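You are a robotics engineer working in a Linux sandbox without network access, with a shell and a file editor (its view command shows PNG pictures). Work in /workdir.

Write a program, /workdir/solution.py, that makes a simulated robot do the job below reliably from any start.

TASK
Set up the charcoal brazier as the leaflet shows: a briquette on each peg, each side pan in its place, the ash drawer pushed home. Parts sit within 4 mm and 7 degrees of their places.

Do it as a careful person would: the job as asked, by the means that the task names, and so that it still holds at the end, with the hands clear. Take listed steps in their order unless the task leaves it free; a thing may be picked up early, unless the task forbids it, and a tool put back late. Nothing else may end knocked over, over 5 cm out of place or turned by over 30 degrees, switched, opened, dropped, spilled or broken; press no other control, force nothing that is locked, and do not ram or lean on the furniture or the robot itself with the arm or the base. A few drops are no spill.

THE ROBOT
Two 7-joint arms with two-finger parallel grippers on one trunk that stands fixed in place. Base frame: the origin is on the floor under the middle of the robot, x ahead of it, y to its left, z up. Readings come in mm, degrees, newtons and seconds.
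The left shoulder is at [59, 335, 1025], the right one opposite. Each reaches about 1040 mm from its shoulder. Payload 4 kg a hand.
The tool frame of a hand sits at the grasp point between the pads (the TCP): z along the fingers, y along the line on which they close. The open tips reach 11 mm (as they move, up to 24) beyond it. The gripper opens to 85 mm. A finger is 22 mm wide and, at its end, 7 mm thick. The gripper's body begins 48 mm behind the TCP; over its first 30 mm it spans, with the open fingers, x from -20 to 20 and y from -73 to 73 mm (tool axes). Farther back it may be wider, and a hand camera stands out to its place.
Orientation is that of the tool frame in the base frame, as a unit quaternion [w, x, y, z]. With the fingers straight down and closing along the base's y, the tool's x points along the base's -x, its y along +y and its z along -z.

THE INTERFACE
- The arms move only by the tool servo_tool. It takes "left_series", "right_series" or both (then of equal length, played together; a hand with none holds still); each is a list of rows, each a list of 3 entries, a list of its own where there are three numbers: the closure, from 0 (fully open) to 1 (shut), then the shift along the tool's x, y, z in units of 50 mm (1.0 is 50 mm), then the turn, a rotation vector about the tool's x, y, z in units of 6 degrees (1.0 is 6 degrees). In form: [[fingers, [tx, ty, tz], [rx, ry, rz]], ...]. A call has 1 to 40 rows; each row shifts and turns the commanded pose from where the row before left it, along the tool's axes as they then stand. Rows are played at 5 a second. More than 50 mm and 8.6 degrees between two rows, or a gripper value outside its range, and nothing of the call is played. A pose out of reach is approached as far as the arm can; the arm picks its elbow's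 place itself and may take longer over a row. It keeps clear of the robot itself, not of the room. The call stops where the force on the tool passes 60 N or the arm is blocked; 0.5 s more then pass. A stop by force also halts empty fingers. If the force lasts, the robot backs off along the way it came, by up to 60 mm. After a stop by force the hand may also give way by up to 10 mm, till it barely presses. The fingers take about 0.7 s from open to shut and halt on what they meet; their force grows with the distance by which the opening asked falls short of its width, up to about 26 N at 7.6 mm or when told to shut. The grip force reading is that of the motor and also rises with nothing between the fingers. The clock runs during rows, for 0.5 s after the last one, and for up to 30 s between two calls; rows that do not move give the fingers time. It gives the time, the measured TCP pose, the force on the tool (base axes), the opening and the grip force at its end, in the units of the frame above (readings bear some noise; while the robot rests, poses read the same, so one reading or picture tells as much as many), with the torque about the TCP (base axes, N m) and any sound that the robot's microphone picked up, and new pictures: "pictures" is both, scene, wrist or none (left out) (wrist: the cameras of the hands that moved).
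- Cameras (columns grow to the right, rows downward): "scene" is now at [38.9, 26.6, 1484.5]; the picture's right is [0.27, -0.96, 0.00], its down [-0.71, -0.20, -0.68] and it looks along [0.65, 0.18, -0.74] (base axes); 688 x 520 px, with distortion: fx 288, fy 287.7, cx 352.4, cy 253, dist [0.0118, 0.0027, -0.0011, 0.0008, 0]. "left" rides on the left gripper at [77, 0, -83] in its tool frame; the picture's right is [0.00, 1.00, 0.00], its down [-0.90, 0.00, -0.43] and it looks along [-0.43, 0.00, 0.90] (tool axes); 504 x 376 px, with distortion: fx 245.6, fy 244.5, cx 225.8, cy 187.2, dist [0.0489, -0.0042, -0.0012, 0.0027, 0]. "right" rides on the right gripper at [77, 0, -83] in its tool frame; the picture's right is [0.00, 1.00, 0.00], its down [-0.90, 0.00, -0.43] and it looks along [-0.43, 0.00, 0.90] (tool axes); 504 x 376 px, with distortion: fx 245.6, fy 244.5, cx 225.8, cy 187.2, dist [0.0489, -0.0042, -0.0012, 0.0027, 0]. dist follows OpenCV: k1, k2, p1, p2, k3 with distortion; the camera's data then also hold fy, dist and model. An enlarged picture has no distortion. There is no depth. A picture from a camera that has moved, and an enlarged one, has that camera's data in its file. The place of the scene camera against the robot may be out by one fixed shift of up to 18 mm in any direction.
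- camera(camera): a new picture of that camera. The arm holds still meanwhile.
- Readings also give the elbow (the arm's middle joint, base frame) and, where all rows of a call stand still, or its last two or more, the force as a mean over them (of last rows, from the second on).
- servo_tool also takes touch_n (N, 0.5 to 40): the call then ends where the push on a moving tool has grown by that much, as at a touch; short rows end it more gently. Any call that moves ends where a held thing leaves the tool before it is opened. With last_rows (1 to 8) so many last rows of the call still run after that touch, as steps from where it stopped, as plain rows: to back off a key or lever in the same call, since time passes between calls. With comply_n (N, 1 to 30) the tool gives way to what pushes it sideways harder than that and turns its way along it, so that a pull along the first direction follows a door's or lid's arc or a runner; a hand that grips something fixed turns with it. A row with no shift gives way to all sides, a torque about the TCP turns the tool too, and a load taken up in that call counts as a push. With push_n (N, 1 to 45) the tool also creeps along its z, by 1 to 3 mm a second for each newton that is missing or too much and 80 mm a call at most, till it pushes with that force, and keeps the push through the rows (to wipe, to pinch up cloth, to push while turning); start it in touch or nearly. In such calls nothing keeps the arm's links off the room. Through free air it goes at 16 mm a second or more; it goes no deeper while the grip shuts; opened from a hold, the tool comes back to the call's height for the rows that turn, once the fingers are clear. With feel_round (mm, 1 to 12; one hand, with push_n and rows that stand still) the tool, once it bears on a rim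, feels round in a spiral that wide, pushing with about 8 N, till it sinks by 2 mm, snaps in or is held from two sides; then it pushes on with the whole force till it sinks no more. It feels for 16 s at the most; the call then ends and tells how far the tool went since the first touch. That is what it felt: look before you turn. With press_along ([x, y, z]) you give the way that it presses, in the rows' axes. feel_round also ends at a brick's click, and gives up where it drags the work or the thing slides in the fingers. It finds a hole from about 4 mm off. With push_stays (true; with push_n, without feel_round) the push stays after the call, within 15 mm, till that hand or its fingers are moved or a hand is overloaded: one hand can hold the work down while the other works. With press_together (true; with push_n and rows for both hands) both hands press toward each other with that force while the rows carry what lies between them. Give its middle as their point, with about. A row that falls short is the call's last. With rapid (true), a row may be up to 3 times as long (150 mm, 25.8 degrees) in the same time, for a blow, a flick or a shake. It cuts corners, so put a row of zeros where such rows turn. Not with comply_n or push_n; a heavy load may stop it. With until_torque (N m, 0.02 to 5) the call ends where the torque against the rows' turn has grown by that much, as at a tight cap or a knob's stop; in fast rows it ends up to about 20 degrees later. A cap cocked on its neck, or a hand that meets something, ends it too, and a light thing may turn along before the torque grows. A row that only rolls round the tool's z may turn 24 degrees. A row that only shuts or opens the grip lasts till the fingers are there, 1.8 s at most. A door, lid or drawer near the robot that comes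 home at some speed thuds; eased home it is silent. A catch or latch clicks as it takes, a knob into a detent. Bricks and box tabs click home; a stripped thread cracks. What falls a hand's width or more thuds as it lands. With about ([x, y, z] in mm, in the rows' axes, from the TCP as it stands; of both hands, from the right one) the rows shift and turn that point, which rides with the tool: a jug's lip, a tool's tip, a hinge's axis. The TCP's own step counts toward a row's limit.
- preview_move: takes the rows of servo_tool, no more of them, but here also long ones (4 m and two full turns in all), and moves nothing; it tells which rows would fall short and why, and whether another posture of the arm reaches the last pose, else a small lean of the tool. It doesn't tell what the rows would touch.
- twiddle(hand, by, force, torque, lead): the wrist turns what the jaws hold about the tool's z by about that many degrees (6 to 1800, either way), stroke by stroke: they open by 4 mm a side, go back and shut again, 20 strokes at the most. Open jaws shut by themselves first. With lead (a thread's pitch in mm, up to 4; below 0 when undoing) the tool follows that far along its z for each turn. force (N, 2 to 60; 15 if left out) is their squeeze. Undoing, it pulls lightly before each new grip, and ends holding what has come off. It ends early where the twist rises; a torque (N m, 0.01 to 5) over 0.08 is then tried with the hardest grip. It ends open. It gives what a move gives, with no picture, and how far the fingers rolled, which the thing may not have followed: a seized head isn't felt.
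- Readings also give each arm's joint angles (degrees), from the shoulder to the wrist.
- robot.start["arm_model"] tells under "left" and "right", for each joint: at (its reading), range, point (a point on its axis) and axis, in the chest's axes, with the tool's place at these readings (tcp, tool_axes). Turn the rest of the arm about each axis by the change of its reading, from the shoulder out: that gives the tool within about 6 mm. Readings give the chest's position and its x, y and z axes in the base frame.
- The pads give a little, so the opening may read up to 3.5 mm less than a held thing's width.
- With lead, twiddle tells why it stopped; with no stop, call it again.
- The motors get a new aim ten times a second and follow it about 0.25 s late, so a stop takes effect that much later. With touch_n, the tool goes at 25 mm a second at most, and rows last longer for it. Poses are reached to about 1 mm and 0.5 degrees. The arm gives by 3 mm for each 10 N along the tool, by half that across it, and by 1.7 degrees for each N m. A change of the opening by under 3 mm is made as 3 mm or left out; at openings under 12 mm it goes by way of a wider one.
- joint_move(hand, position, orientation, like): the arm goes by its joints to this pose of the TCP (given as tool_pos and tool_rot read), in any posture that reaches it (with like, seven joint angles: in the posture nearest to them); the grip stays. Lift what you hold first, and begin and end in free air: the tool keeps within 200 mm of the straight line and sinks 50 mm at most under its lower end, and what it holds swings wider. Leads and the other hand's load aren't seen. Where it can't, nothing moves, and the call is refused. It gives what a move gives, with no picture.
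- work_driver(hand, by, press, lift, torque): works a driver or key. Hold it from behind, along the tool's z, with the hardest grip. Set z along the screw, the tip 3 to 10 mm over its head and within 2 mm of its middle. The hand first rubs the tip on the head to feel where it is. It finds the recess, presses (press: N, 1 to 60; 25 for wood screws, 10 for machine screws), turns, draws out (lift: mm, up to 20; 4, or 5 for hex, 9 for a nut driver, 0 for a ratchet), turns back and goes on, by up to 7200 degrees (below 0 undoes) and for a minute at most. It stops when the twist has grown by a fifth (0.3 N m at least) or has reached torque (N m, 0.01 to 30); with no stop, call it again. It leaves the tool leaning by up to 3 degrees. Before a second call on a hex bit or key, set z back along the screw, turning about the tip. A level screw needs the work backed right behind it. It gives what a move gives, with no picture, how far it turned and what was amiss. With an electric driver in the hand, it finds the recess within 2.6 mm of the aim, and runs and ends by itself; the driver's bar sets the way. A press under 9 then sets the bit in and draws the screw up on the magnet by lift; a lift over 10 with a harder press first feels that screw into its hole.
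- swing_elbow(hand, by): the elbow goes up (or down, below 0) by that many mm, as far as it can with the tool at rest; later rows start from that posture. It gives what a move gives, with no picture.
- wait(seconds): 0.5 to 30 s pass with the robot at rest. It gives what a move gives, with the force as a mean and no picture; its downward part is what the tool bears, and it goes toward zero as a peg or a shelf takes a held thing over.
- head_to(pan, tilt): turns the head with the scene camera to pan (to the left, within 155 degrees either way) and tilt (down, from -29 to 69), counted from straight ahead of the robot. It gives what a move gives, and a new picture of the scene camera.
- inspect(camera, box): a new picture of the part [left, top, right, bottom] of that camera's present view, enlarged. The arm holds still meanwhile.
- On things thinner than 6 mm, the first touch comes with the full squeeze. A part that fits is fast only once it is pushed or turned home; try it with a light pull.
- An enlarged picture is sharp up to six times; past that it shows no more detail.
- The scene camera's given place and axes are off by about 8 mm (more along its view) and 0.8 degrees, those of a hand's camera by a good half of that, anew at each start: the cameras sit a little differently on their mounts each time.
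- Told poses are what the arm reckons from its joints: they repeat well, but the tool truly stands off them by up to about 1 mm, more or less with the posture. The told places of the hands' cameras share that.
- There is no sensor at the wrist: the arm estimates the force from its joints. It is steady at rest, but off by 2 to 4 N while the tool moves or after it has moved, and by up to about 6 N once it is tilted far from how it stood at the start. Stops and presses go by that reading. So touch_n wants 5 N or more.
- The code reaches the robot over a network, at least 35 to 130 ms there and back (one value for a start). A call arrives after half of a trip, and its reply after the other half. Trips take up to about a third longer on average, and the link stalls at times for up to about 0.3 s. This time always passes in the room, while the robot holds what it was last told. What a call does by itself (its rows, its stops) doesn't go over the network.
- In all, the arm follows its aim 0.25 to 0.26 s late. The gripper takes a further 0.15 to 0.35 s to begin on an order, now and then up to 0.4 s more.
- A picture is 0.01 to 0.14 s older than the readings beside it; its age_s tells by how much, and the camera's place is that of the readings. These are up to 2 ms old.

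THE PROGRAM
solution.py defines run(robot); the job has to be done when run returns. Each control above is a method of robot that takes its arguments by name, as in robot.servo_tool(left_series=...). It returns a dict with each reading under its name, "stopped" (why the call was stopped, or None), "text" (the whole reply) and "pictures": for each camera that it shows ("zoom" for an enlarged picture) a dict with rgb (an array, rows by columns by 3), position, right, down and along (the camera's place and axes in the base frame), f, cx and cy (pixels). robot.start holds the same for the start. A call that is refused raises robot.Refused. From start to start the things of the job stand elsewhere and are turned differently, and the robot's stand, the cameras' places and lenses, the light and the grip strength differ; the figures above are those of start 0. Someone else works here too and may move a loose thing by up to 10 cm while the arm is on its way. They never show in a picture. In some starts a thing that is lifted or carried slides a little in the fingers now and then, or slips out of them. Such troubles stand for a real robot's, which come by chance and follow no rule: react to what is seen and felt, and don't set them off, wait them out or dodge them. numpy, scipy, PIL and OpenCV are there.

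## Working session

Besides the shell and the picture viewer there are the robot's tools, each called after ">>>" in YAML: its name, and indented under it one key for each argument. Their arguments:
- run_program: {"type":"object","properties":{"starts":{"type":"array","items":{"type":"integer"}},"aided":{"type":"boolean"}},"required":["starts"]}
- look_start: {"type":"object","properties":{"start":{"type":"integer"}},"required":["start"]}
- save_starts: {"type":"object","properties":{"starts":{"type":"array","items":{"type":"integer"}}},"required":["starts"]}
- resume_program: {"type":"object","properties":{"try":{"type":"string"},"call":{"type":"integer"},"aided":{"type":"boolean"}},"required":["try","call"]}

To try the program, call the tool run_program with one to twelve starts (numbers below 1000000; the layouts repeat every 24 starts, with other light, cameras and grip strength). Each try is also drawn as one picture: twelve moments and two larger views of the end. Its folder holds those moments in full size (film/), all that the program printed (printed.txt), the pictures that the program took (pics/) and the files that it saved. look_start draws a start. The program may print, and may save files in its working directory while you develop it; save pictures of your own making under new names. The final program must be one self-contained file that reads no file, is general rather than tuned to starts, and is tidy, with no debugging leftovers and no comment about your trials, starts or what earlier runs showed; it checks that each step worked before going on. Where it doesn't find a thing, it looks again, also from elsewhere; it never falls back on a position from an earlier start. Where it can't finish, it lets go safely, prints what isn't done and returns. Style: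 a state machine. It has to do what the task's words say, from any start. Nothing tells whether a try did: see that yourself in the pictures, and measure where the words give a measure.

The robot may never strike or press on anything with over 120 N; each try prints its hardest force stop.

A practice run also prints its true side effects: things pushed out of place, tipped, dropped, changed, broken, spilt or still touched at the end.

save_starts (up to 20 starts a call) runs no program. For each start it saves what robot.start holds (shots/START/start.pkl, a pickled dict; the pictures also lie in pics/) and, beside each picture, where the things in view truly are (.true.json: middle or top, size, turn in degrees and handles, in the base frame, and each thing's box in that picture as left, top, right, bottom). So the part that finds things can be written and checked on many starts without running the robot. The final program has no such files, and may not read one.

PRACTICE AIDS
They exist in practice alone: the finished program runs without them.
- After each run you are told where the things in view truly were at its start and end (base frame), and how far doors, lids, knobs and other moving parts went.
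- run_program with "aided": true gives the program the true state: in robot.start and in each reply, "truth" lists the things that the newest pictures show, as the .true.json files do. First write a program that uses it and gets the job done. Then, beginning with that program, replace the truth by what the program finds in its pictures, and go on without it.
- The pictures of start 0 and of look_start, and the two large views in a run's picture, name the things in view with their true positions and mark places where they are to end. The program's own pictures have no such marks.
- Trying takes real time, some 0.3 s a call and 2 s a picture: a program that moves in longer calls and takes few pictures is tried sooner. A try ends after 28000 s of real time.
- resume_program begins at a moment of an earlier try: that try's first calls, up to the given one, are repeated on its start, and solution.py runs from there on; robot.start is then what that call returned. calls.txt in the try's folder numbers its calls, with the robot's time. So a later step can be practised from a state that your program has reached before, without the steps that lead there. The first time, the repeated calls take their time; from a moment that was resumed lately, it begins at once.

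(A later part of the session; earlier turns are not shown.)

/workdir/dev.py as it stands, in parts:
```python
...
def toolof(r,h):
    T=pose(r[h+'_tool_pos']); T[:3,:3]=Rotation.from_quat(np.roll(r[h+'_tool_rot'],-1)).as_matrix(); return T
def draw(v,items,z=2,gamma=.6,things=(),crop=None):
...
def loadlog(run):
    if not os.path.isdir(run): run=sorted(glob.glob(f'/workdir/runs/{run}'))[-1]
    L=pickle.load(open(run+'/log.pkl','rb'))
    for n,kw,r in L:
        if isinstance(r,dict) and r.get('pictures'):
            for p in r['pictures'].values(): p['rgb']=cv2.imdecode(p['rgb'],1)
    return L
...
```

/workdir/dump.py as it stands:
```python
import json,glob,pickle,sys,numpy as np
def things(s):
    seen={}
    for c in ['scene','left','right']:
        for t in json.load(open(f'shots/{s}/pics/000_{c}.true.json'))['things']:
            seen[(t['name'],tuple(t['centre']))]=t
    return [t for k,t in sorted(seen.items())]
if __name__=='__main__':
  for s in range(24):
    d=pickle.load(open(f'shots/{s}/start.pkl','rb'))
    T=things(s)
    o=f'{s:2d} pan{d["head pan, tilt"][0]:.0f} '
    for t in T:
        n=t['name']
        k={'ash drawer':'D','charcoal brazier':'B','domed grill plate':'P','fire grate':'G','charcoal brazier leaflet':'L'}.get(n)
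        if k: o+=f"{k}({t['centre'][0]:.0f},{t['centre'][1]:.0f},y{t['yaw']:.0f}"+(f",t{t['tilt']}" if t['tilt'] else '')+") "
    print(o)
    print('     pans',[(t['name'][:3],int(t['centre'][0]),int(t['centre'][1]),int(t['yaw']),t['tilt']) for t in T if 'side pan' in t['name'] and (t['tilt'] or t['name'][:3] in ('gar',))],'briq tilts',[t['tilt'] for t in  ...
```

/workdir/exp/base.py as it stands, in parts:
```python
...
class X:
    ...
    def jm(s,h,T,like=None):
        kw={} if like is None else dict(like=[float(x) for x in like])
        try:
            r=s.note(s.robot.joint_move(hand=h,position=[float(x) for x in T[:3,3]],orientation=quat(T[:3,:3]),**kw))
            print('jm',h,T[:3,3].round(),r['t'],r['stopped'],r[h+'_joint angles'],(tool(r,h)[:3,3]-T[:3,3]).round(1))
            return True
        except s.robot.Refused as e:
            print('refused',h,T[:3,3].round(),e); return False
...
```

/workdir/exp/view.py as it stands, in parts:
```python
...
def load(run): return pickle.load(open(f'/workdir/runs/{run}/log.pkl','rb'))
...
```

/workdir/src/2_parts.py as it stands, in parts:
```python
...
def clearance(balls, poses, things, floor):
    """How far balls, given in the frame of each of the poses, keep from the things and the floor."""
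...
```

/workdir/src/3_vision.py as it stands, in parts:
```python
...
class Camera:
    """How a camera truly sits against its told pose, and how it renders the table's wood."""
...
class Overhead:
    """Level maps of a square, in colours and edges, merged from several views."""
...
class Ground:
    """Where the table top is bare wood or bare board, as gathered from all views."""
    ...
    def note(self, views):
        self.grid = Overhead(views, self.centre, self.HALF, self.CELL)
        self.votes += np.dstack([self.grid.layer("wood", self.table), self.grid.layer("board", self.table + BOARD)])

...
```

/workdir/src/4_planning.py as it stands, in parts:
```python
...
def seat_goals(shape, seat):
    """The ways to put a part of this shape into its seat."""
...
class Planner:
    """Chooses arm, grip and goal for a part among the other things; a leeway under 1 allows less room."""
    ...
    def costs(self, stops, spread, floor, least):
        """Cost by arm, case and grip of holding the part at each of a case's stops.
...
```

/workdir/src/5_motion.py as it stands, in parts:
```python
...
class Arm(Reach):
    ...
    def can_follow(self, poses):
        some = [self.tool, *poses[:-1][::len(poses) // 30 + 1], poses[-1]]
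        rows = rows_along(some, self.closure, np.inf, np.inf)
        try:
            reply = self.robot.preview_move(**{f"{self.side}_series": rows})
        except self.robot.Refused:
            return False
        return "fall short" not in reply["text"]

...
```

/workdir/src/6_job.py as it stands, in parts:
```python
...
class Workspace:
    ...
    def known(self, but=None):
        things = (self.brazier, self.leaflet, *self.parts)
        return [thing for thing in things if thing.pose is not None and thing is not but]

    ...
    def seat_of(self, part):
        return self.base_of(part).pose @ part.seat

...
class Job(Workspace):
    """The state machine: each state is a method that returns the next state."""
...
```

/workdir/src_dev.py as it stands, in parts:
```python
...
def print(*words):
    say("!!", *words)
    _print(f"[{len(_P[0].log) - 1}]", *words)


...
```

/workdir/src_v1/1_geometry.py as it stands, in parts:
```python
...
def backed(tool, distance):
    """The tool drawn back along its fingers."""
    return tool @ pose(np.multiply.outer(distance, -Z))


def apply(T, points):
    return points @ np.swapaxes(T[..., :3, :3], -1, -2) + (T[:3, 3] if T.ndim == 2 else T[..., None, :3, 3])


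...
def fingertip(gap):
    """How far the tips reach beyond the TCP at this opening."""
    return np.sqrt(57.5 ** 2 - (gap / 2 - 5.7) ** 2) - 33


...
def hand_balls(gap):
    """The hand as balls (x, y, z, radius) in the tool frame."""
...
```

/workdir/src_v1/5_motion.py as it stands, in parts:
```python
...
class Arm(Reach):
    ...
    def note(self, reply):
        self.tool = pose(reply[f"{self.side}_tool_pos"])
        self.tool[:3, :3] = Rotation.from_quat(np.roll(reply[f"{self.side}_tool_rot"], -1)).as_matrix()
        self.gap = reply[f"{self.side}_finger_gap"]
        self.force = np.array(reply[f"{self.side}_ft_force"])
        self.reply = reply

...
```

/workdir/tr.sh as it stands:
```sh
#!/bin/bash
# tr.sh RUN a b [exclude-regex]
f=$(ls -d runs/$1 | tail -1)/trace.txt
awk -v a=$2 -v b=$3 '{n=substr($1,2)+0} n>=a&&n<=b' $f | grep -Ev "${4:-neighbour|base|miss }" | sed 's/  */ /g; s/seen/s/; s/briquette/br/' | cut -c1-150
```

```bash
cd /workdir && python3 dump.py | grep -v pans; ./tr.sh 011_start29 390 900 | head -90
```

```text
 0 pan16 D(607,598,y-98) B(737,207,y-90) P(807,599,y-98) G(717,464,y-98) 
 1 pan62 D(37,856,y131) B(429,662,y-46) L(651,934,y-39) P(203,1005,y-45) G(256,851,y-45) 
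 2 pan56 D(115,731,y-45) B(437,582,y44) P(159,950,y-52,t5) G(289,736,y-45) 
 3 pan16 D(593,500,y-90) B(650,163,y90) P(773,624,y45,t6) G(720,382,y-90) 
 4 pan16 D(560,586,y89) B(691,157,y-93) P(866,612,y-105,t6) G(719,408,y-86) 
 5 pan-32 D(940,-9,y45,t4) B(667,-371,y-133) P(1047,-154,y-133) G(823,-203,y-118) 
 6 pan12 D(577,521,y-91) B(718,160,y-90) P(783,614,y61) G(702,401,y-91) 
 7 pan-32 D(732,-107,y44) B(637,-414,y-138) P(1002,-110,y50,t5) G(817,-235,y77) 
 8 pan10 D(593,500,y-90) B(677,164,y-86) P(810,627,y123,t5) G(720,382,y-90) 
 9 pan53 D(24,937,y-56) B(371,736,y-44) P(164,1161,y-54) G(195,909,y-56) 
10 pan-29 D(849,18,y-145) B(636,-402,y-138) P(973,-157,y-129) G(826,-226,y-129) 
11 pan11 D(564,489,y-101) B(715,160,y-95) P(786,602,y-176) G(721,411,y-88) 
12 pan-36 D(832,-88,y-140) B(663,-439,y-135) P(980,-223,y-140) G(822,-261,y-140) 
13 pan56 D(22,891,y-51) B(414,704,y-45) P(104,1045,y-143) G(195,879,y-51) 
14 pan54 D(61,799,y-42) B(408,621,y-44) P(109,985,y-17) G(234,814,y-42) 
15 pan9 D(617,550,y-99) B(704,167,y-92) P(817,546,y-99) G(724,413,y-99) 
16 pan-38 D(820,-82,y-135) B(676,-444,y-133) P(1039,-205,y-42) G(826,-256,y-135) 
17 pan-26 D(871,-67,y-143) B(653,-423,y-137) P(1012,-209,y-143) G(853,-240,y-143) 
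18 pan54 D(-10,829,y138) B(405,618,y-46) P(119,978,y124) G(231,774,y-49) 
19 pan44 D(66,773,y-44) B(408,640,y-44) L(644,906,y-33) P(189,1031,y175) G(239,783,y-44) 
20 pan-31 D(838,-65,y-138) B(664,-442,y-134) P(989,-137,y-134) G(834,-238,y-138) 
21 pan-31 D(823,-99,y-133) B(655,-425,y-137) P(1040,-188,y115) G(835,-272,y-133) 
22 pan48 D(91,858,y-47) B(423,650,y-48) L(710,910,y-39) P(225,1081,y129) G(264,858,y-47) 
23 pan13 D(591,537,y-98) B(722,165,y-87) P(791,538,y-98) G(701,403,y-98) 
[395] examine grill plate q0.87 s0.53 at[1045.8 -152.8 748.5] yaw2.0 tilt0.0
[395] move right tilt62 w20 at[ 8. 2. 37.] c2.7 off0 1
[400] near q0.88 s0.68 at[1045.9 -152.9 748.5] yaw2.0 tilt0.3 [ 0.1 -0.1 -0.1 0.2 0.1 0.1]
[403] gap 19.6 23.0
[406] !! grill plate: the arm does not get to the goal
[408] !! servo_tool stopped in row 27 (right hand): the arm was blocked; the commanded pose is now the measured one
[409] in hand q0.85 s0.58 at[1043.5 -151.1 747.3] yaw3.0 tilt0.5 [ 5.5 2. 2.4 0.2 -2. 1. ]
[410] !! servo_tool stopped in row 3 (right hand): the arm was blocked; the commanded pose is now the measured one
[411] lowered 0.9 True 19.6
[420] examine grill plate q0.84 s0.53 at[1039.9 -153.9 748.9] yaw2.9 tilt0.0
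[420] move right tilt62 w20 at[ 8. -0. 37.] c2.6 off0 1
[425] near q0.89 s0.68 at[1040.1 -153.8 748.5] yaw2.9 tilt0.1 [ 0.2 0.2 -0.4 0.1 0.1 0. ]
[427] gap 19.2 22.9
[430] !! grill plate: the arm does not get to the goal
[432] !! servo_tool stopped in row 26 (right hand): the arm was blocked; the commanded pose is now the measured one
[433] in hand q0.89 s0.54 at[1035.7 -156.7 748.6] yaw2.9 tilt0.1 [ 1.4 1.3 1.7 1. -1.5 0.1]
[435] !! servo_tool stopped in row 3 (right hand): the arm was blocked; the commanded pose is now the measured one
[436] lowered 0 True 19.2
[445] examine grill plate q0.84 s0.53 at[1038.2 -154. 748.5] yaw2.9 tilt0.0
[445] move right tilt69 w20 at[ 8. -0. 39.] c4.2 off-0 1
[450] near q0.87 s0.64 at[1038.3 -154.3 748.3] yaw3.0 tilt0.0 [ 0.1 -0.2 -0.2 0. 0. 0.1]
[452] gap 19.2 23.0
[455] !! grill plate: the arm does not get to the goal
[457] !! servo_tool stopped in row 26 (right hand): the arm was blocked; the commanded pose is now the measured one
[458] in hand q0.83 s0.52 at[1032.6 -155.1 748.9] yaw3.1 tilt1.1 [ 1.3 0.8 1.5 0.4 -0.5 0.1]
[460] !! servo_tool stopped in row 3 (right hand): the arm was blocked; the commanded pose is now the measured one
[461] lowered 0.1 True 19.2
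[470] examine grill plate q0.84 s0.53 at[1036.3 -154.5 748.5] yaw2.6 tilt0.0
[470] move right tilt75 w20 at[ 9. -0. 40.] c8.5 via[ 517. -596. 748.] 1
[475] near q0.85 s0.62 at[1036.5 -154.7 748.4] yaw2.7 tilt0.1 [ 0.2 -0.2 -0. 0.1 0.1 0.1]
[477] gap 19.2 22.7
[481] in hand q0.80 s0.48 at[ 519. -592.6 771.8] yaw-0.2 tilt1.0 [ 1. 0.6 0.1 0.4 -0.2 -0. ]
[483] lowered 0 True 19.2
[492] examine grill plate q0.91 s0.76 at[ 516.4 -595.9 748.9] yaw0.0 tilt0.0
[492] move right tilt0 w20 at[ 0. -0. 30.] c0.0 off0 1
[497] near q0.90 s0.83 at[ 516.5 -596.1 748.9] yaw0.0 tilt0.3 [ 0.1 -0.3 0. 0.2 -0.2 0. ]
[499] gap 18.9 22.5
[503] in hand q0.87 s0.71 at[ 665.2 -371.9 859.8] yaw-103.1 tilt1.0 [ 1.9 -1.4 0.2 -0.4 -0.2 -0.2]
[505] lowered 0.1 True 18.9
[514] examine grill plate q0.91 s0.51 at[ 666.2 -370.6 843.4] yaw-103.4 tilt0.0
[520] examine ash drawer q0.68 s0.29 at[938.2 -9.7 747.9] yaw44.6 tilt4.5
[520] move right tilt46 w16 at[-82. -0. 15.] c34.2 via[ 842. -146. 748.] 1
[525] near q0.76 s0.45 at[938.2 -9.4 747.5] yaw44.5 tilt4.2 [ 0.3 0.2 -0.4 0.2 -0.3 -0.1]
[527] gap 16.0 23.2
[531] in hand q0.65 s0.38 at[ 841.9 -145.3 767.7] yaw-29.7 tilt0.4 [-0.7 -0.1 -0.9 -0.3 -0.4 0.2]
[532] lowered 0 True 16.0
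[541] examine ash drawer q0.64 s0.42 at[ 841.6 -146.1 747.9] yaw-30.7 tilt0.0
[541] move right tilt30 w16 at[-83. -0. 12.] c33.4 via[ 842. -146. 748.] 1
[546] near q0.66 s0.31 at[ 841.6 -146.2 747.7] yaw-30.6 tilt0.5 [-0. -0.1 -0.2 0.2 -0.5 0.1]
[550] gap 16.0 22.7
[554] in hand q0.65 s0.27 at[ 841.8 -145.7 767.4] yaw-30.1 tilt0.6 [-0.2 -0. -0.2 -0.1 -0.5 0.2]
[557] lowered 0 True 16.0
[566] examine ash drawer q0.62 s0.42 at[ 841.9 -145.5 747.9] yaw-30.5 tilt0.0
[566] move right tilt30 w16 at[-83. -0. 12.] c33.4 via[ 842. -171. 748.] 1
[571] near q0.65 s0.30 at[ 842. -145.4 747.6] yaw-30.4 tilt0.3 [ 0.1 0.2 -0.3 0. -0.3 0.1]
[573] gap 16.0 22.7
[577] in hand q0.73 s0.27 at[ 841.9 -170.8 767.7] yaw-15.0 tilt0.2 [ 0.2 -0.3 0.8 0.1 -0.6 -0.2]
[578] lowered 0 True 16.0
[587] examine ash drawer q0.62 s0.42 at[ 842. -170.7 746.9] yaw-15.1 tilt0.0
[587] move right tilt20 w16 at[-84. -0. 11.] c33.2 via[ 842. -171. 748.] 1
[592] near q0.67 s0.28 at[ 841.1 -170.6 747. ] yaw-15.2 tilt0.2 [-0.9 -0.1 0.1 -0.2 -0.1 -0.1]
[594] gap 16.0 23.0
[598] in hand q0.66 s0.23 at[ 841.2 -170.7 767.6] yaw-15.0 tilt0.3 [ 0. -0.7 1. -0.1 -0.2 -0.3]
[599] lowered 0 True 16.0
[608] examine ash drawer q0.61 s0.42 at[ 842.3 -170. 747.3] yaw-14.9 tilt0.0
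[608] move right tilt20 w16 at[-84. -0. 11.] c33.2 via[ 842. -171. 748.] 1
[613] near q0.69 s0.27 at[ 842.2 -170.1 747.6] yaw-15.0 tilt0.2 [-0. -0.1 0.3 -0.1 0.2 -0. ]
[615] gap 16.0 22.8
[619] in hand q0.66 s0.23 at[ 840.2 -170.2 768.3] yaw-14.9 tilt0.4 [-1.5 0.1 0.8 0.4 -0.1 0. ]
[621] lowered 0 True 16.0
[630] examine ash drawer q0.58 s0.42 at[ 841.7 -170.5 747.1] yaw-15.0 tilt0.0
[630] move right tilt20 w16 at[-84. -0. 11.] c33.2 via[ 842. -171. 748.] 1
[635] near q0.67 s0.28 at[ 842.1 -170.6 747.2] yaw-15.2 tilt0.2 [ 0.4 -0.1 0.2 0.2 -0.1 -0.2]
[639] gap 16.0 23.0
[643] in hand q0.65 s0.23 at[ 842.1 -170.2 768.6] yaw-14.9 tilt0.4 [-0.5 0.3 1.6 0.4 -0.4 -0.1]
[644] lowered 0 True 16.0
[653] examine ash drawer q0.59 s0.42 at[ 842.7 -171. 748.3] yaw-14.8 tilt0.0
[653] move right tilt20 w16 at[-84. -0. 11.] c33.2 via[ 817. -171. 748.] 1
[658] near q0.63 s0.28 at[ 842.9 -171. 747.7] yaw-14.9 tilt0.3 [ 0.1 0. -0.6 -0.1 -0.3 -0.1]
[660] gap 16.0 22.8
[664] in hand q0.66 s0.23 at[ 815.3 -170.1 767.8] yaw-15.0 tilt0.7 [-0.8 0.2 -0.3 0.5 0.2 -0.2]
[667] lowered 0.4 True 16.0
[676] examine ash drawer q0.61 s0.42 at[ 816.5 -171.2 747.7] yaw-15.0 tilt0.0
[676] move right tilt20 w16 at[-84. -0. 11.] c33.2 via[ 842. -196. 748.] 1
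[681] near q0.70 s0.28 at[ 816.7 -171.2 747.1] yaw-15.1 tilt0.1 [ 0.2 0. -0.6 0.1 0.1 -0.1]
[683] gap 16.0 23.0
[687] in hand q0.60 s0.24 at[ 841.9 -196.3 768.7] yaw-30.0 tilt0.2 [ 0.9 -0.5 -0.7 -0.1 0.5 -0.2]
[688] lowered 0.1 True 16.0
[697] examine ash drawer q0.64 s0.42 at[ 840.8 -195.6 747.6] yaw-29.9 tilt0.0
[697] move right tilt20 w16 at[-84. -0. 11.] c33.3 via[ 842. -171. 748.] 1
```

View /workdir/runs/011_start29/film.png

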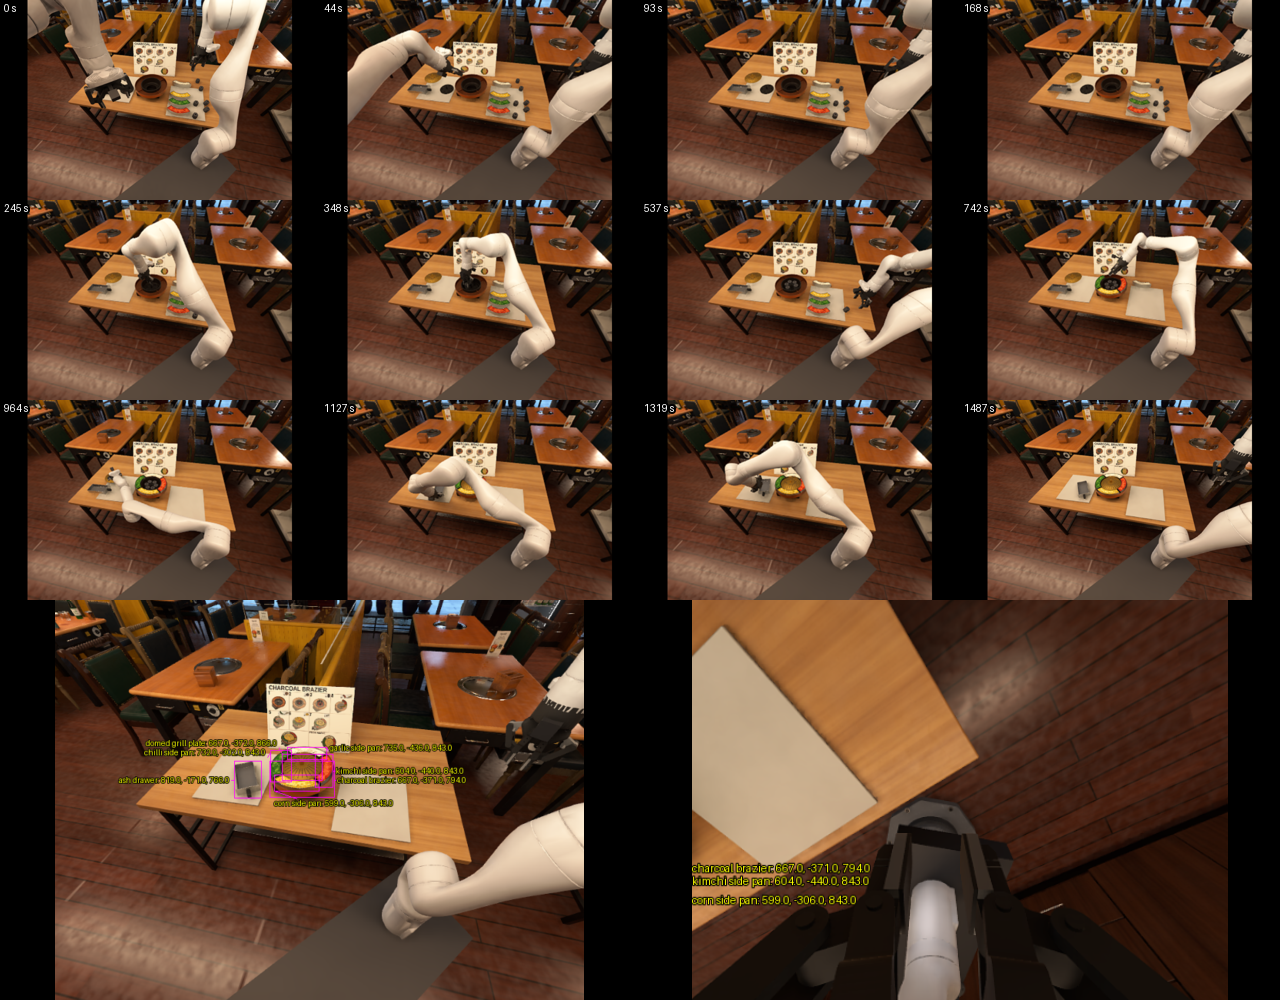

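```bash
cd /workdir && cat > t12.py <<'EOF'
from dev import *
run,a,b,side=sys.argv[1],int(sys.argv[2]),int(sys.argv[3]),sys.argv[4]
L=loadlog(run)
for i in range(a,b):
    n,kw,r=L[i]
    if not isinstance(r,dict): print(i,n,r[:100]); continue
    if n=='preview_move': print(i,n,len(kw.get(side+'_series',[])),r['text'][:260].replace('\n',' ')); continue
    if side+'_tool_pos' not in r: continue
    if n=='camera': continue
    T=toolof(r,side)
    print(i,n,len(kw.get(side+'_series',[])),np.round(r[side+'_tool_pos']),'z',T[:3,2].round(2),'q',np.round(r[side+'_joint angles']),'elb',np.round(r[side+'_elbow']),'F',np.round(r[side+'_ft_force']),(r.get('stopped') or '')[:40])
EOF
python3 t12.py 011_start29 384 424 right
```

```text
384 servo_tool 7 [ 687. -462.  968.] z [ 0.21  0.12 -0.97] q [-18.  42.  -3.  61.  -9.  68.  49.] elb [ 325. -423. 1338.] F [0. 1. 1.] 
385 servo_tool 3 [ 687. -461.  968.] z [ 0.21  0.12 -0.97] q [-18.  42.  -3.  61.  -9.  68.  49.] elb [ 325. -423. 1338.] F [0. 1. 1.] 
387 preview_move 18 every row is in reach
388 servo_tool 19 [ 675. -524.  927.] z [ 0.47  0.52 -0.71] q [-54.  54. -36.  70. -18.  55. 137.] elb [ 252. -608. 1276.] F [-1.  1.  1.] 
390 preview_move 24 every row is in reach
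391 servo_tool 26 [ 935. -179.  843.] z [ 0.74  0.13 -0.66] q [ 15.  65.  14.  54. -38.  15.  50.] elb [ 431. -234. 1198.] F [-0.  3.  3.] 
393 preview_move 15 every row is in reach
394 servo_tool 16 [ 942. -159.  857.] z [ 0.68  0.15 -0.72] q [ 21.  70.  35.  44. -55.  33. -17.] elb [ 431. -194. 1169.] F [0. 3. 2.] 
396 servo_tool 3 [ 942. -160.  857.] z [ 0.68  0.16 -0.71] q [ 21.  69.  35.  44. -56.  32. -16.] elb [ 431. -195. 1171.] F [-0.  2.  2.] 
397 preview_move 14 every row is in reach
398 servo_tool 15 [1007. -165.  811.] z [ 0.84  0.26 -0.47] q [  3.  80. -16.  38. -48.   3.  67.] elb [ 474. -317. 1097.] F [-0.  2.  1.] 
399 servo_tool 3 [1014. -162.  808.] z [ 0.84  0.26 -0.47] q [  4.  82. -11.  34. -49.   6.  64.] elb [ 475. -304. 1087.] F [-0.  1.  1.] 
401 servo_tool 9 [1032. -157.  797.] z [ 0.84  0.26 -0.47] q [  8.  87.   4.  22. -49.  13.  49.] elb [ 477. -277. 1047.] F [-1.  2.  2.] 
402 servo_tool 2 [1032. -157.  797.] z [ 0.84  0.26 -0.47] q [  8.  87.   4.  22. -49.  13.  49.] elb [ 477. -277. 1047.] F [-1.  2.  2.] 
403 servo_tool 3 [1032. -157.  797.] z [ 0.84  0.26 -0.47] q [  8.  87.   4.  22. -49.  13.  49.] elb [ 477. -277. 1048.] F [-1.  0.  2.] 
404 servo_tool 4 [1026. -158.  798.] z [ 0.83  0.25 -0.49] q [  8.  85.   4.  25. -48.  14.  48.] elb [ 476. -276. 1059.] F [-1.  2. -2.] 
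405 preview_move 26 every row is in reach
406 servo_tool 29 [ 662. -359.  924.] z [ 0.48 -0.75 -0.46] q [ 15.  48. -14.  95. -95. -72.  40.] elb [ 360. -254. 1309.] F [ 1.  3. -2.] 
407 preview_move 24 every row is in reach
408 servo_tool 27 [1026. -157.  794.] z [ 0.83  0.25 -0.49] q [  9.  86.   7.  24. -52.  14.  49.] elb [ 476. -271. 1054.] F [ 0.  1. -1.] stopped in row 27 (right hand): the arm 
410 servo_tool 3 [1023. -160.  795.] z [ 0.82  0.24 -0.52] q [ 10.  85.  11.  25. -50.  16.  43.] elb [ 474. -266. 1060.] F [ 1.  2. -1.] stopped in row 3 (right hand): the arm w
411 servo_tool 5 [1023. -160.  794.] z [ 0.82  0.24 -0.51] q [  9.  85.  10.  25. -51.  15.  45.] elb [ 475. -268. 1061.] F [-1.  2. -1.] stopped in row 3 (right hand): the force
412 servo_tool 3 [1024. -160.  794.] z [ 0.82  0.24 -0.51] q [  9.  85.  10.  25. -51.  15.  45.] elb [ 475. -267. 1060.] F [0. 3. 2.] 
413 servo_tool 6 [ 998. -166.  829.] z [ 0.83  0.24 -0.51] q [  6.  76.  -5.  41. -52.   7.  60.] elb [ 466. -294. 1127.] F [-1.  2.  1.] 
414 preview_move 7 every row is in reach
415 servo_tool 8 [ 929. -152.  840.] z [ 0.77 -0.   -0.64] q [ 31.  70.  42.  55. -55.  18.  15.] elb [ 404. -130. 1163.] F [-0.  3.  1.] 
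416 servo_tool 3 [ 929. -152.  840.] z [ 0.77 -0.   -0.64] q [ 31.  70.  42.  55. -55.  18.  15.] elb [ 403. -130. 1163.] F [-0.  3.  1.] 
418 preview_move 16 every row is in reach
419 servo_tool 17 [ 938. -151.  855.] z [ 0.75  0.15 -0.65] q [ 26.  69.  39.  54. -75.  25. -32.] elb [ 418. -166. 1174.] F [-1.  3.  1.] 
421 servo_tool 3 [ 938. -151.  856.] z [ 0.75  0.15 -0.65] q [ 26.  69.  39.  54. -75.  25. -32.] elb [ 418. -165. 1174.] F [-1.  3.  1.] 
422 preview_move 17 every row is in reach
423 servo_tool 18 [1000. -156.  812.] z [ 0.88  0.04 -0.47] q [ 22.  80.  28.  42. -64.   2.  33.] elb [ 446. -180. 1098.] F [-0.  2.  2.] 
```

```bash
cd /workdir && python3 - <<'EOF'
from dev import *
L=loadlog('011_start29')
for i in (404,406,408,410):
    print(i,L[i][1].get('right_series')[:4]); print(L[i][2]['text'][:900]); print()
EOF
python3 t12.py 011_start29 424 430 right; python3 t12.py 011_start29 450 458 right;  python3 t12.py 011_start29 474 484 right; python3 t12.py 011_start29 524 532 right
```

```text
404 [[1.0, [0.14450933611494596, 0.001224616783872155, -0.08533837898388506], [-0.008760011800913431, -0.0018608726852361913, -0.0031029511035356606]], [1.0, [0.1444922853068423, 0.0013498681475204704, -0.08536535703104253], [-0.008760011800913431, -0.0018608726852361913, -0.0031029511035356606]], [1.0, [0.14447518855071564, 0.001475138657191166, -0.08539221684336448], [-0.008760011800913431, -0.0018608726852361913, -0.0031029511035356606]], [1.0, [0, 0, 0], [0, 0, 0]]]
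t: 824.9
left_tool_pos: [402.2, 495.7, 1105.4]
left_tool_rot: [0.0, 0.975, 0.224, 0.002]
left_ft_force: [-0.6, -0.1, -2.5]
left_ft_torque: [0.15, -0.04, -0.07]
left_finger_gap: 85.2
left_grip_force: 0.1
left_joint angles: [-7.0, 8.9, 23.2, 86.3, -3.6, 85.3, 4.3]
left_elbow: [127.0, 344.1, 1439.8]
right_tool_pos: [1025.6, -158.3, 797.9]
right_tool_rot: [-0.075, 0.855, 0.126, 0.497]
right_ft_force: [-1.4, 1.6, -1.9]
right_ft_torque: [-0.35, 0.2, -0.18]
right_finger_gap: 19.6
right_grip_force: 23.2
right_joint angles: [8.1, 85.2, 4.1, 25.0, -48.3, 13.7, 48.3]
right_elbow: [476.1, -276.1, 1058.9]
right joints allow a turn about the tool's z of: [230.0, -180.0]
chest position: [0.2, -0.0, 1024.8]
chest axes: [[1.0, 0.0, -0.0001], [0.0, 1.0, 0.0], [0.0001, 0.0, 1.0]]
head pan, tilt: [-33.8, 48.0]

406 [[1.0, [0.26218661848912234, -0.0009071825398882538, -0.14916513387980784], [-2.2470802383173088e-17, 3.467489323548588e-17, -1.164030107620218e-16]], [1.0, [-0.09526004109553014, 0.07758076913977562, -0.3734727838546314], [-0.5022588027806049, 0.012434421538576953, 0.2659963180598734]], [1.0, [-0.09230640413556557, 0.09972353140958717, -0.3689307746566158], [-0.5019107931128999, 0.0124680453003043, 0.2666508290521212]], [1.0, [-0.1772140757691386, 0.1214614689850373, -0.3131847342154606], [-0.5015624606911201, 0.012457516795495943, 0.2673059470565027]]]
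t: 831.9
left_tool_pos: [402.2, 495.6, 1105.5]
left_tool_rot: [0.0, 0.975, 0.224, 0.002]
left_ft_force: [-1.0, -0.6, -3.1]
left_ft_torque: [0.16, -0.03, -0.08]
left_finger_gap: 85.2
left_grip_force: 0.1
left_joint angles: [-7.0, 8.9, 23.2, 86.3, -3.6, 85.3, 4.3]
left_elbow: [127.0, 344.1, 1439.8]
right_tool_pos: [661.6, -358.7, 924.1]
right_tool_rot: [0.243, 0.743, -0.422, 0.459]
right_ft_force: [1.1, 3.0, -2.4]
right_ft_torque: [0.03, 0.49, -0.32]
right_finger_gap: 19.6
right_grip_force: 22.1
right_joint angles: [15.2, 47.6, -14.1, 95.4, -95.3, -72.2, 39.5]
right_elbow: [360.1, -254.0, 1309.2]
right joints allow a turn about the tool's z of: [210.0, -130.0]
chest position: [0.3, -0.0, 1024.8]
chest axes: [[1.0, 0.0, -0.0001], [0.0, 1.0, 0.0], [0.0001, 0.0, 1.0]]
head pan, tilt: [-33.8, 48.0]

408 [[1.0, [0.0953035134016045, -0.002825053930646391, -0.04945863962397141], [-1.6303431086630034e-16, 5.300924469105862e-16, -2.4101233274341276e-16]], [1.0, [0.0962229699316913, -0.3862859500028196, -0.02578380427998013], [0.49808397550936934, -0.00518857931617508, -0.2776979484557229]], [1.0, [0.012063998335570432, -0.38151631527812924, 0.0436275505398703], [0.498238827420612, -0.005856984302377921, -0.2774067143680358]], [1.0, [0.036297878891286925, -0.378546585839249, 0.05664077942210099], [0.4984121279466889, -0.006504516246872028, -0.27708078348218823]]]
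t: 838.8
left_tool_pos: [402.3, 495.7, 1105.3]
left_tool_rot: [0.0, 0.975, 0.224, 0.002]
left_ft_force: [-1.3, 0.0, -3.0]
left_ft_torque: [0.09, -0.03, -0.1]
left_finger_gap: 85.2
left_grip_force: 0.0
left_joint angles: [-7.0, 8.9, 23.2, 86.3, -3.6, 85.3, 4.3]
left_elbow: [127.0, 344.1, 1439.8]
right_tool_pos: [1026.4, -156.9, 794.1]
right_tool_rot: [-0.074, 0.855, 0.128, 0.497]
right_ft_force: [0.4, 0.8, -0.9]
right_ft_torque: [-0.13, 0.45, -0.06]
right_finger_gap: 19.6
right_grip_force: 22.8
right_joint angles: [8.8, 85.9, 7.4, 24.1, -51.9, 14.4, 48.9]
right_elbow: [476.0, -271.0, 1053.9]
right joints allow a turn about the tool's z of: [230.0, -170.0]
chest position: [0.3, -0.0, 1024.8]
chest axes: [[1.0, 0.0, -0.0001], [0.0, 1.0, 0.0], [0.0001, 0.0, 1.0]]
head pan, tilt: [-33.8, 48.0]
stops so far: 1
stopped in row 27 (right hand): the arm was blocked; the commanded pose is now the m

410 [[1.0, [0.23870426166533434, 0.024051940883122142, -0.11325939398329182], [-0.05394303390769758, -0.024650377865065725, 0.07290210433661555]], [1.0, [0.23859038336203128, 0.022871185155228506, -0.11374290562340296], [-0.05394303390769758, -0.024650377865065725, 0.07290210433661555]], [1.0, [0, 0, 0], [0, 0, 0]]]
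t: 840.8
left_tool_pos: [402.2, 495.7, 1105.4]
left_tool_rot: [0.0, 0.975, 0.224, 0.002]
left_ft_force: [-1.3, -0.1, -3.1]
left_ft_torque: [0.1, -0.02, -0.09]
left_finger_gap: 85.2
left_grip_force: 0.1
left_joint angles: [-7.0, 8.9, 23.2, 86.3, -3.6, 85.3, 4.3]
left_elbow: [127.0, 344.1, 1439.8]
right_tool_pos: [1023.0, -160.1, 794.8]
right_tool_rot: [-0.073, 0.864, 0.121, 0.484]
right_ft_force: [1.0, 2.3, -1.3]
right_ft_torque: [-0.2, 0.4, -0.09]
right_finger_gap: 19.6
right_grip_force: 22.8
right_joint angles: [9.5, 85.0, 11.0, 24.6, -50.3, 16.2, 43.3]
right_elbow: [474.0, -265.9, 1060.0]
right joints allow a turn about the tool's z of: [220.0, -170.0]
chest position: [0.3, -0.0, 1024.8]
chest axes: [[1.0, 0.0, -0.0001], [0.0, 1.0, 0.0], [0.0001, 0.0, 1.0]]
head pan, tilt: [-33.8, 48.0]
stops so far: 2
stopped in row 3 (right hand): the arm was blocked; the commanded pose is now the me

424 servo_tool 3 [1007. -155.  808.] z [ 0.88  0.04 -0.47] q [ 23.  82.  36.  39. -66.   5.  28.] elb [ 446. -172. 1080.] F [-0.  2.  1.] 
426 servo_tool 9 [1027. -154.  798.] z [ 0.88  0.04 -0.47] q [ 23.  89.  54.  27. -63.  13.   7.] elb [ 451. -174. 1026.] F [-1.  2.  2.] 
427 servo_tool 3 [1027. -155.  797.] z [ 0.88  0.04 -0.47] q [ 23.  89.  54.  27. -63.  13.   7.] elb [ 451. -174. 1026.] F [-1.  1.  2.] 
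428 servo_tool 4 [1022. -156.  797.] z [ 0.87  0.03 -0.49] q [ 23.  88.  54.  28. -63.  15.   7.] elb [ 449. -170. 1033.] F [ 2.  3. -1.] 
429 preview_move 26 every row is in reach
451 servo_tool 9 [1023. -155.  796.] z [ 0.93  0.05 -0.36] q [  27.   92.   61.   35. -129.    8.   65.] elb [ 438. -146. 1008.] F [-1.  1.  1.] 
452 servo_tool 3 [1024. -155.  795.] z [ 0.93  0.05 -0.36] q [  27.   92.   61.   35. -128.    8.   64.] elb [ 438. -147. 1008.] F [-2.  1.  2.] 
453 servo_tool 4 [1019. -158.  796.] z [ 0.92  0.04 -0.39] q [  27.   90.   58.   37. -124.    9.   64.] elb [ 438. -145. 1021.] F [-0.  1. -3.] 
454 preview_move 26 every row is in reach
455 servo_tool 28 [ 666. -384.  922.] z [ 0.22  0.91 -0.35] q [-15.  68.  40.  62. -92. 113. 135.] elb [ 436. -440. 1177.] F [-2. -2. -6.] 
456 preview_move 24 every row is in reach
457 servo_tool 26 [1018. -156.  795.] z [ 0.92  0.05 -0.38] q [  23.   86.   38.   37. -163.    4.  122.] elb [ 449. -170. 1049.] F [ 1.  3. -0.] stopped in row 26 (right hand): the arm 
474 servo_tool 2 [1000. -156.  800.] z [ 0.96  0.05 -0.26] q [  35.   98.   78.   48. -173.   16.   89.] elb [406. -99. 960.] F [-1.  2.  0.] 
476 servo_tool 9 [1021. -155.  794.] z [ 0.96  0.05 -0.26] q [  31.  100.   83.   39. -166.   11.   78.] elb [ 420. -126.  946.] F [0. 2. 1.] 
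477 servo_tool 3 [1021. -156.  794.] z [ 0.97  0.05 -0.26] q [  31.  100.   83.   39. -166.   11.   78.] elb [ 420. -126.  946.] F [0. 0. 1.] 
478 servo_tool 4 [1019. -158.  805.] z [ 0.96  0.05 -0.27] q [  32.   98.   80.   41. -161.   12.   77.] elb [ 420. -120.  963.] F [ 0.  3. -3.] 
479 preview_move 19 every row is in reach
480 servo_tool 40 [ 503. -593.  818.] z [ 0.97 -0.   -0.25] q [ -30.   75.   40.  131. -132.  117.  169.] elb [ 408. -543. 1128.] F [-1.  3. -3.] 
482 servo_tool 2 [ 501. -596.  814.] z [ 0.97  0.   -0.26] q [ -32.   75.   39.  130. -130.  116.  170.] elb [ 402. -550. 1133.] F [-0.  2. -4.] 
483 servo_tool 11 [ 502. -597.  794.] z [ 0.97  0.   -0.25] q [ -32.   78.   37.  128. -132.  116.  171.] elb [ 404. -557. 1110.] F [-1.  2. -2.] stopped in row 9 (right hand): the force
524 servo_tool 2 [856. -89. 802.] z [ 0.51  0.49 -0.7 ] q [ 24.  70.  40.  60. -96.  50.  91.] elb [ 426. -177. 1164.] F [-1. -0.  0.] 
526 servo_tool 9 [869. -78. 786.] z [ 0.51  0.49 -0.7 ] q [ 23.  73.  40.  55. -95.  48.  88.] elb [ 434. -177. 1144.] F [-1.  0. -0.] 
527 servo_tool 3 [869. -79. 786.] z [ 0.51  0.49 -0.7 ] q [ 23.  73.  40.  55. -95.  48.  88.] elb [ 434. -177. 1144.] F [-0.  0.  0.] 
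528 servo_tool 4 [869. -79. 812.] z [ 0.51  0.5  -0.7 ] q [ 24.  71.  42.  55. -94.  50.  85.] elb [ 429. -175. 1156.] F [-1.  1. -2.] 
529 preview_move 16 every row is in reach
530 servo_tool 17 [755. -96. 799.] z [ 0.66 -0.38 -0.64] q [  45.   64.   19.   71. -128.  -38.   71.] elb [ 333.  -67. 1208.] F [0. 3. 1.] 
```

```bash
cd /workdir && cat > t13.py <<'EOF'
from dev import *
class Fake:
    def __init__(s,start): s.start=start
def restore(run,call=None,state=None):
    run=sorted(glob.glob(f'/workdir/runs/{run}'))[-1]; L=loadlog(run); snaps,g=pickle.load(open(run+'/snaps.pkl','rb'))
    S=[s for s in snaps if (call is None or s['call']>=call) and (state is None or s['state']==state)][0]
    job=Job(Fake(L[0][2])); job.table=S['table']; job.surveyed=True
    for t in [job.brazier,job.leaflet,*job.parts]:
        t.pose,t.seat,t.seated,t.setbacks=S['things'][t.name]
        if t.name==S['part']: job.part=t
    for a in job.arms:
        a.camera.mount,a.camera.doubt,a.camera.wood=S['cams'][a.side]
        a.note([r for n,kw,r in L[:S['call']+1] if isinstance(r,dict) and 'left_tool_pos' in r][-1])
    job.ground=Ground(np.r_[g[0],g[1]]); job.ground.grid=Overhead([],job.ground.centre,800,5); job.ground.votes=g[2]
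    job.held=S['held']; job.last_seen=S['last_seen']
    cams={a.side:a.camera for a in job.arms}; cams['scene']=Camera('scene')
    return job,L,S,cams
if __name__=='__main__':
    job,L,S,cams=restore('011_start29',520,'plan')
    part=job.part; pl=Planner(job.arms,part,job.known(part),job.table); goals=seat_goals(part.shape,job.seat_of(part))
    stops=np.array([[g.release,(g.release+g.entry)/2,g.entry] for g in goals])
    a=pl.costs(stops,None,0,0); print('reach only',np.isfinite(a).sum(-1), len(pl.grips.tools))
    print('entry',goals[0].entry[:3,3])
    for k in np.flatnonzero(np.isfinite(a[1,-1])):
        G=pl.grips.tools[k]; tools=stops[-1]@G; path=np.concatenate([tools,backed(tools[:1],[14,30])]); B=hand_balls(round(pl.grips.widths[k]+7))
        print(k,apply(G,fingertip(pl.grips.widths[k])*Z).round(),G[:3,2].round(2),'cam',G[:3,0].round(1),'strain',a[1,-1,k].round(1),'room',clearance(B,path,pl.others,job.table+8).round(), 'nofloor',clearance(B,path,pl.others,0).min().round())
EOF
python3 t13.py
```

```text
reach only [[ 0  2  2  2  2  2]
 [42 42 42 42 42 42]] 158
entry [ 834.55 -190.97  755.03]
38 [103.  -0.  10.] [ 0. -0. -1.] cam [0. 1. 0.] strain 0.6 room [-20. -20. -16. -21. -24.] nofloor -24.0
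39 [103.   2.  11.] [ 0.    0.17 -0.98] cam [0.  1.  0.2] strain 0.1 room [-20. -22. -17. -21. -25.] nofloor -25.0
40 [103.   3.  12.] [ 0.    0.34 -0.94] cam [0.  0.9 0.3] strain 0.0 room [-18. -23. -17. -20. -25.] nofloor -25.0
41 [103.   4.  13.] [ 0.    0.5  -0.87] cam [0.  0.9 0.5] strain 0.0 room [-30. -24. -19. -23. -24.] nofloor -30.0
42 [103.   5.  14.] [ 0.    0.64 -0.77] cam [0.  0.8 0.6] strain 0.0 room [-33. -33. -19. -22. -24.] nofloor -33.0
43 [103.   5.  14.] [ 0.    0.64 -0.77] cam [-0.  -0.8 -0.6] strain 0.0 room [-33. -33. -19. -22. -24.] nofloor -33.0
44 [103.   4.  13.] [-0.    0.5  -0.87] cam [-0.  -0.9 -0.5] strain 0.0 room [-24. -24. -19. -23. -24.] nofloor -24.0
45 [103.   3.  12.] [-0.    0.34 -0.94] cam [-0.  -0.9 -0.3] strain 0.0 room [-18. -23. -17. -20. -25.] nofloor -25.0
46 [103.   2.  11.] [-0.    0.17 -0.98] cam [-0.  -1.  -0.2] strain 0.2 room [-20. -22. -17. -21. -25.] nofloor -25.0
47 [103.   0.  10.] [-0.  0. -1.] cam [-0. -1.  0.] strain 0.7 room [-20. -20. -16. -21. -24.] nofloor -24.0
52 [-35. -41.  14.] [-0.64 -0.   -0.77] cam [ 0.8  0.  -0.6] strain 0.1 room [-28. -24. -14. -22. -22.] nofloor -28.0
53 [-34. -41.  13.] [-0.5  -0.   -0.87] cam [ 0.9  0.  -0.5] strain 0.3 room [-29. -31.  -4. -24. -16.] nofloor -31.0
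54 [-33. -41.  12.] [-0.34 -0.   -0.94] cam [ 0.9  0.  -0.3] strain 0.8 room [-27. -19.  11. -14.   1.] nofloor -27.0
65 [-33. -41.  12.] [-0.34  0.   -0.94] cam [-0.9  0.   0.3] strain 0.4 room [-11.  14.  14.  -0.  14.] nofloor -11.0
66 [-34. -41.  13.] [-0.5   0.   -0.87] cam [-0.9  0.   0.5] strain 0.0 room [-29.  -4.  13. -17.  -3.] nofloor -29.0
67 [-35. -41.  14.] [-0.64  0.   -0.77] cam [-0.8  0.   0.6] strain 0.0 room [-47. -22.  11. -36. -24.] nofloor -47.0
68 [-35. -41.  16.] [-0.77  0.   -0.64] cam [-0.6  0.   0.8] strain 0.0 room [-42. -31.  -4. -33. -31.] nofloor -42.0
69 [-35.  41.  14.] [-0.64 -0.   -0.77] cam [ 0.8  0.  -0.6] strain 0.3 room [-28. -24. -14. -22. -22.] nofloor -28.0
70 [-34.  41.  13.] [-0.5  -0.   -0.87] cam [ 0.9  0.  -0.5] strain 0.8 room [-31. -30.  -4. -25. -16.] nofloor -31.0
83 [-34.  41.  13.] [-0.5   0.   -0.87] cam [-0.9  0.   0.5] strain 0.7 room [-29.  -4.  13. -17.  -4.] nofloor -29.0
84 [-35.  41.  14.] [-0.64  0.   -0.77] cam [-0.8  0.   0.6] strain 0.2 room [-47. -22.  11. -36. -24.] nofloor -47.0
85 [-35.  41.  16.] [-0.77  0.   -0.64] cam [-0.6  0.   0.8] strain 0.0 room [-42. -31.  -3. -34. -31.] nofloor -42.0
86 [  5. -41.  16.] [-0.77 -0.   -0.64] cam [ 0.6  0.  -0.8] strain 0.0 room [-37. -42. -34. -36. -24.] nofloor -42.0
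87 [  5. -41.  14.] [-0.64 -0.   -0.77] cam [ 0.8  0.  -0.6] strain 0.1 room [-33. -26. -24. -36. -27.] nofloor -36.0
88 [  6. -41.  13.] [-0.5  -0.   -0.87] cam [ 0.9  0.  -0.5] strain 0.2 room [-23. -24. -37. -34. -24.] nofloor -37.0
89 [  7. -41.  12.] [-0.34 -0.   -0.94] cam [ 0.9  0.  -0.3] strain 0.3 room [-24. -27. -24. -13.  -7.] nofloor -27.0
90 [  8. -41.  11.] [-0.17 -0.   -0.98] cam [ 1.   0.  -0.2] strain 1.0 room [-8. -9. -1.  5.  5.] nofloor -9.0
104 [  8. -41.  11.] [-0.17  0.   -0.98] cam [-1.   0.   0.2] strain 0.6 room [-3.  6. 15.  6.  5.] nofloor -3.0
105 [  7. -41.  12.] [-0.34  0.   -0.94] cam [-0.9  0.   0.3] strain 0.1 room [-15. -13.  11.  -8.  -7.] nofloor -15.0
106 [  6. -41.  13.] [-0.5   0.   -0.87] cam [-0.9  0.   0.5] strain 0.0 room [-27. -29.  -8. -17. -18.] nofloor -29.0
107 [  5. -41.  14.] [-0.64  0.   -0.77] cam [-0.8  0.   0.6] strain 0.0 room [-33. -46. -27. -33. -25.] nofloor -46.0
108 [  5. -41.  16.] [-0.77  0.   -0.64] cam [-0.6  0.   0.8] strain 0.0 room [-37. -42. -30. -32. -31.] nofloor -42.0
109 [  5. -41.  17.] [-0.87  0.   -0.5 ] cam [-0.5  0.   0.9] strain 0.0 room [-50. -51. -48. -46. -48.] nofloor -51.0
110 [ 5. 41. 16.] [-0.77 -0.   -0.64] cam [ 0.6  0.  -0.8] strain 0.0 room [-37. -42. -34. -36. -24.] nofloor -42.0
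111 [ 5. 41. 14.] [-0.64 -0.   -0.77] cam [ 0.8  0.  -0.6] strain 0.0 room [-33. -26. -24. -36. -27.] nofloor -36.0
112 [ 6. 41. 13.] [-0.5  -0.   -0.87] cam [ 0.9  0.  -0.5] strain 0.3 room [-24. -26. -36. -34. -24.] nofloor -36.0
113 [ 7. 41. 12.] [-0.34 -0.   -0.94] cam [ 0.9  0.  -0.3] strain 1.0 room [-24. -27. -23. -13.  -7.] nofloor -27.0
129 [ 7. 41. 12.] [-0.34  0.   -0.94] cam [-0.9  0.   0.3] strain 0.9 room [-15. -13.  12.  -7.  -7.] nofloor -15.0
130 [ 6. 41. 13.] [-0.5   0.   -0.87] cam [-0.9  0.   0.5] strain 0.3 room [-28. -29.  -8. -17. -18.] nofloor -29.0
131 [ 5. 41. 14.] [-0.64  0.   -0.77] cam [-0.8  0.   0.6] strain 0.0 room [-33. -47. -27. -33. -25.] nofloor -47.0
132 [ 5. 41. 16.] [-0.77  0.   -0.64] cam [-0.6  0.   0.8] strain 0.0 room [-37. -42. -30. -31. -31.] nofloor -42.0
133 [ 5. 41. 17.] [-0.87  0.   -0.5 ] cam [-0.5  0.   0.9] strain 0.0 room [-50. -52. -48. -46. -48.] nofloor -52.0
```

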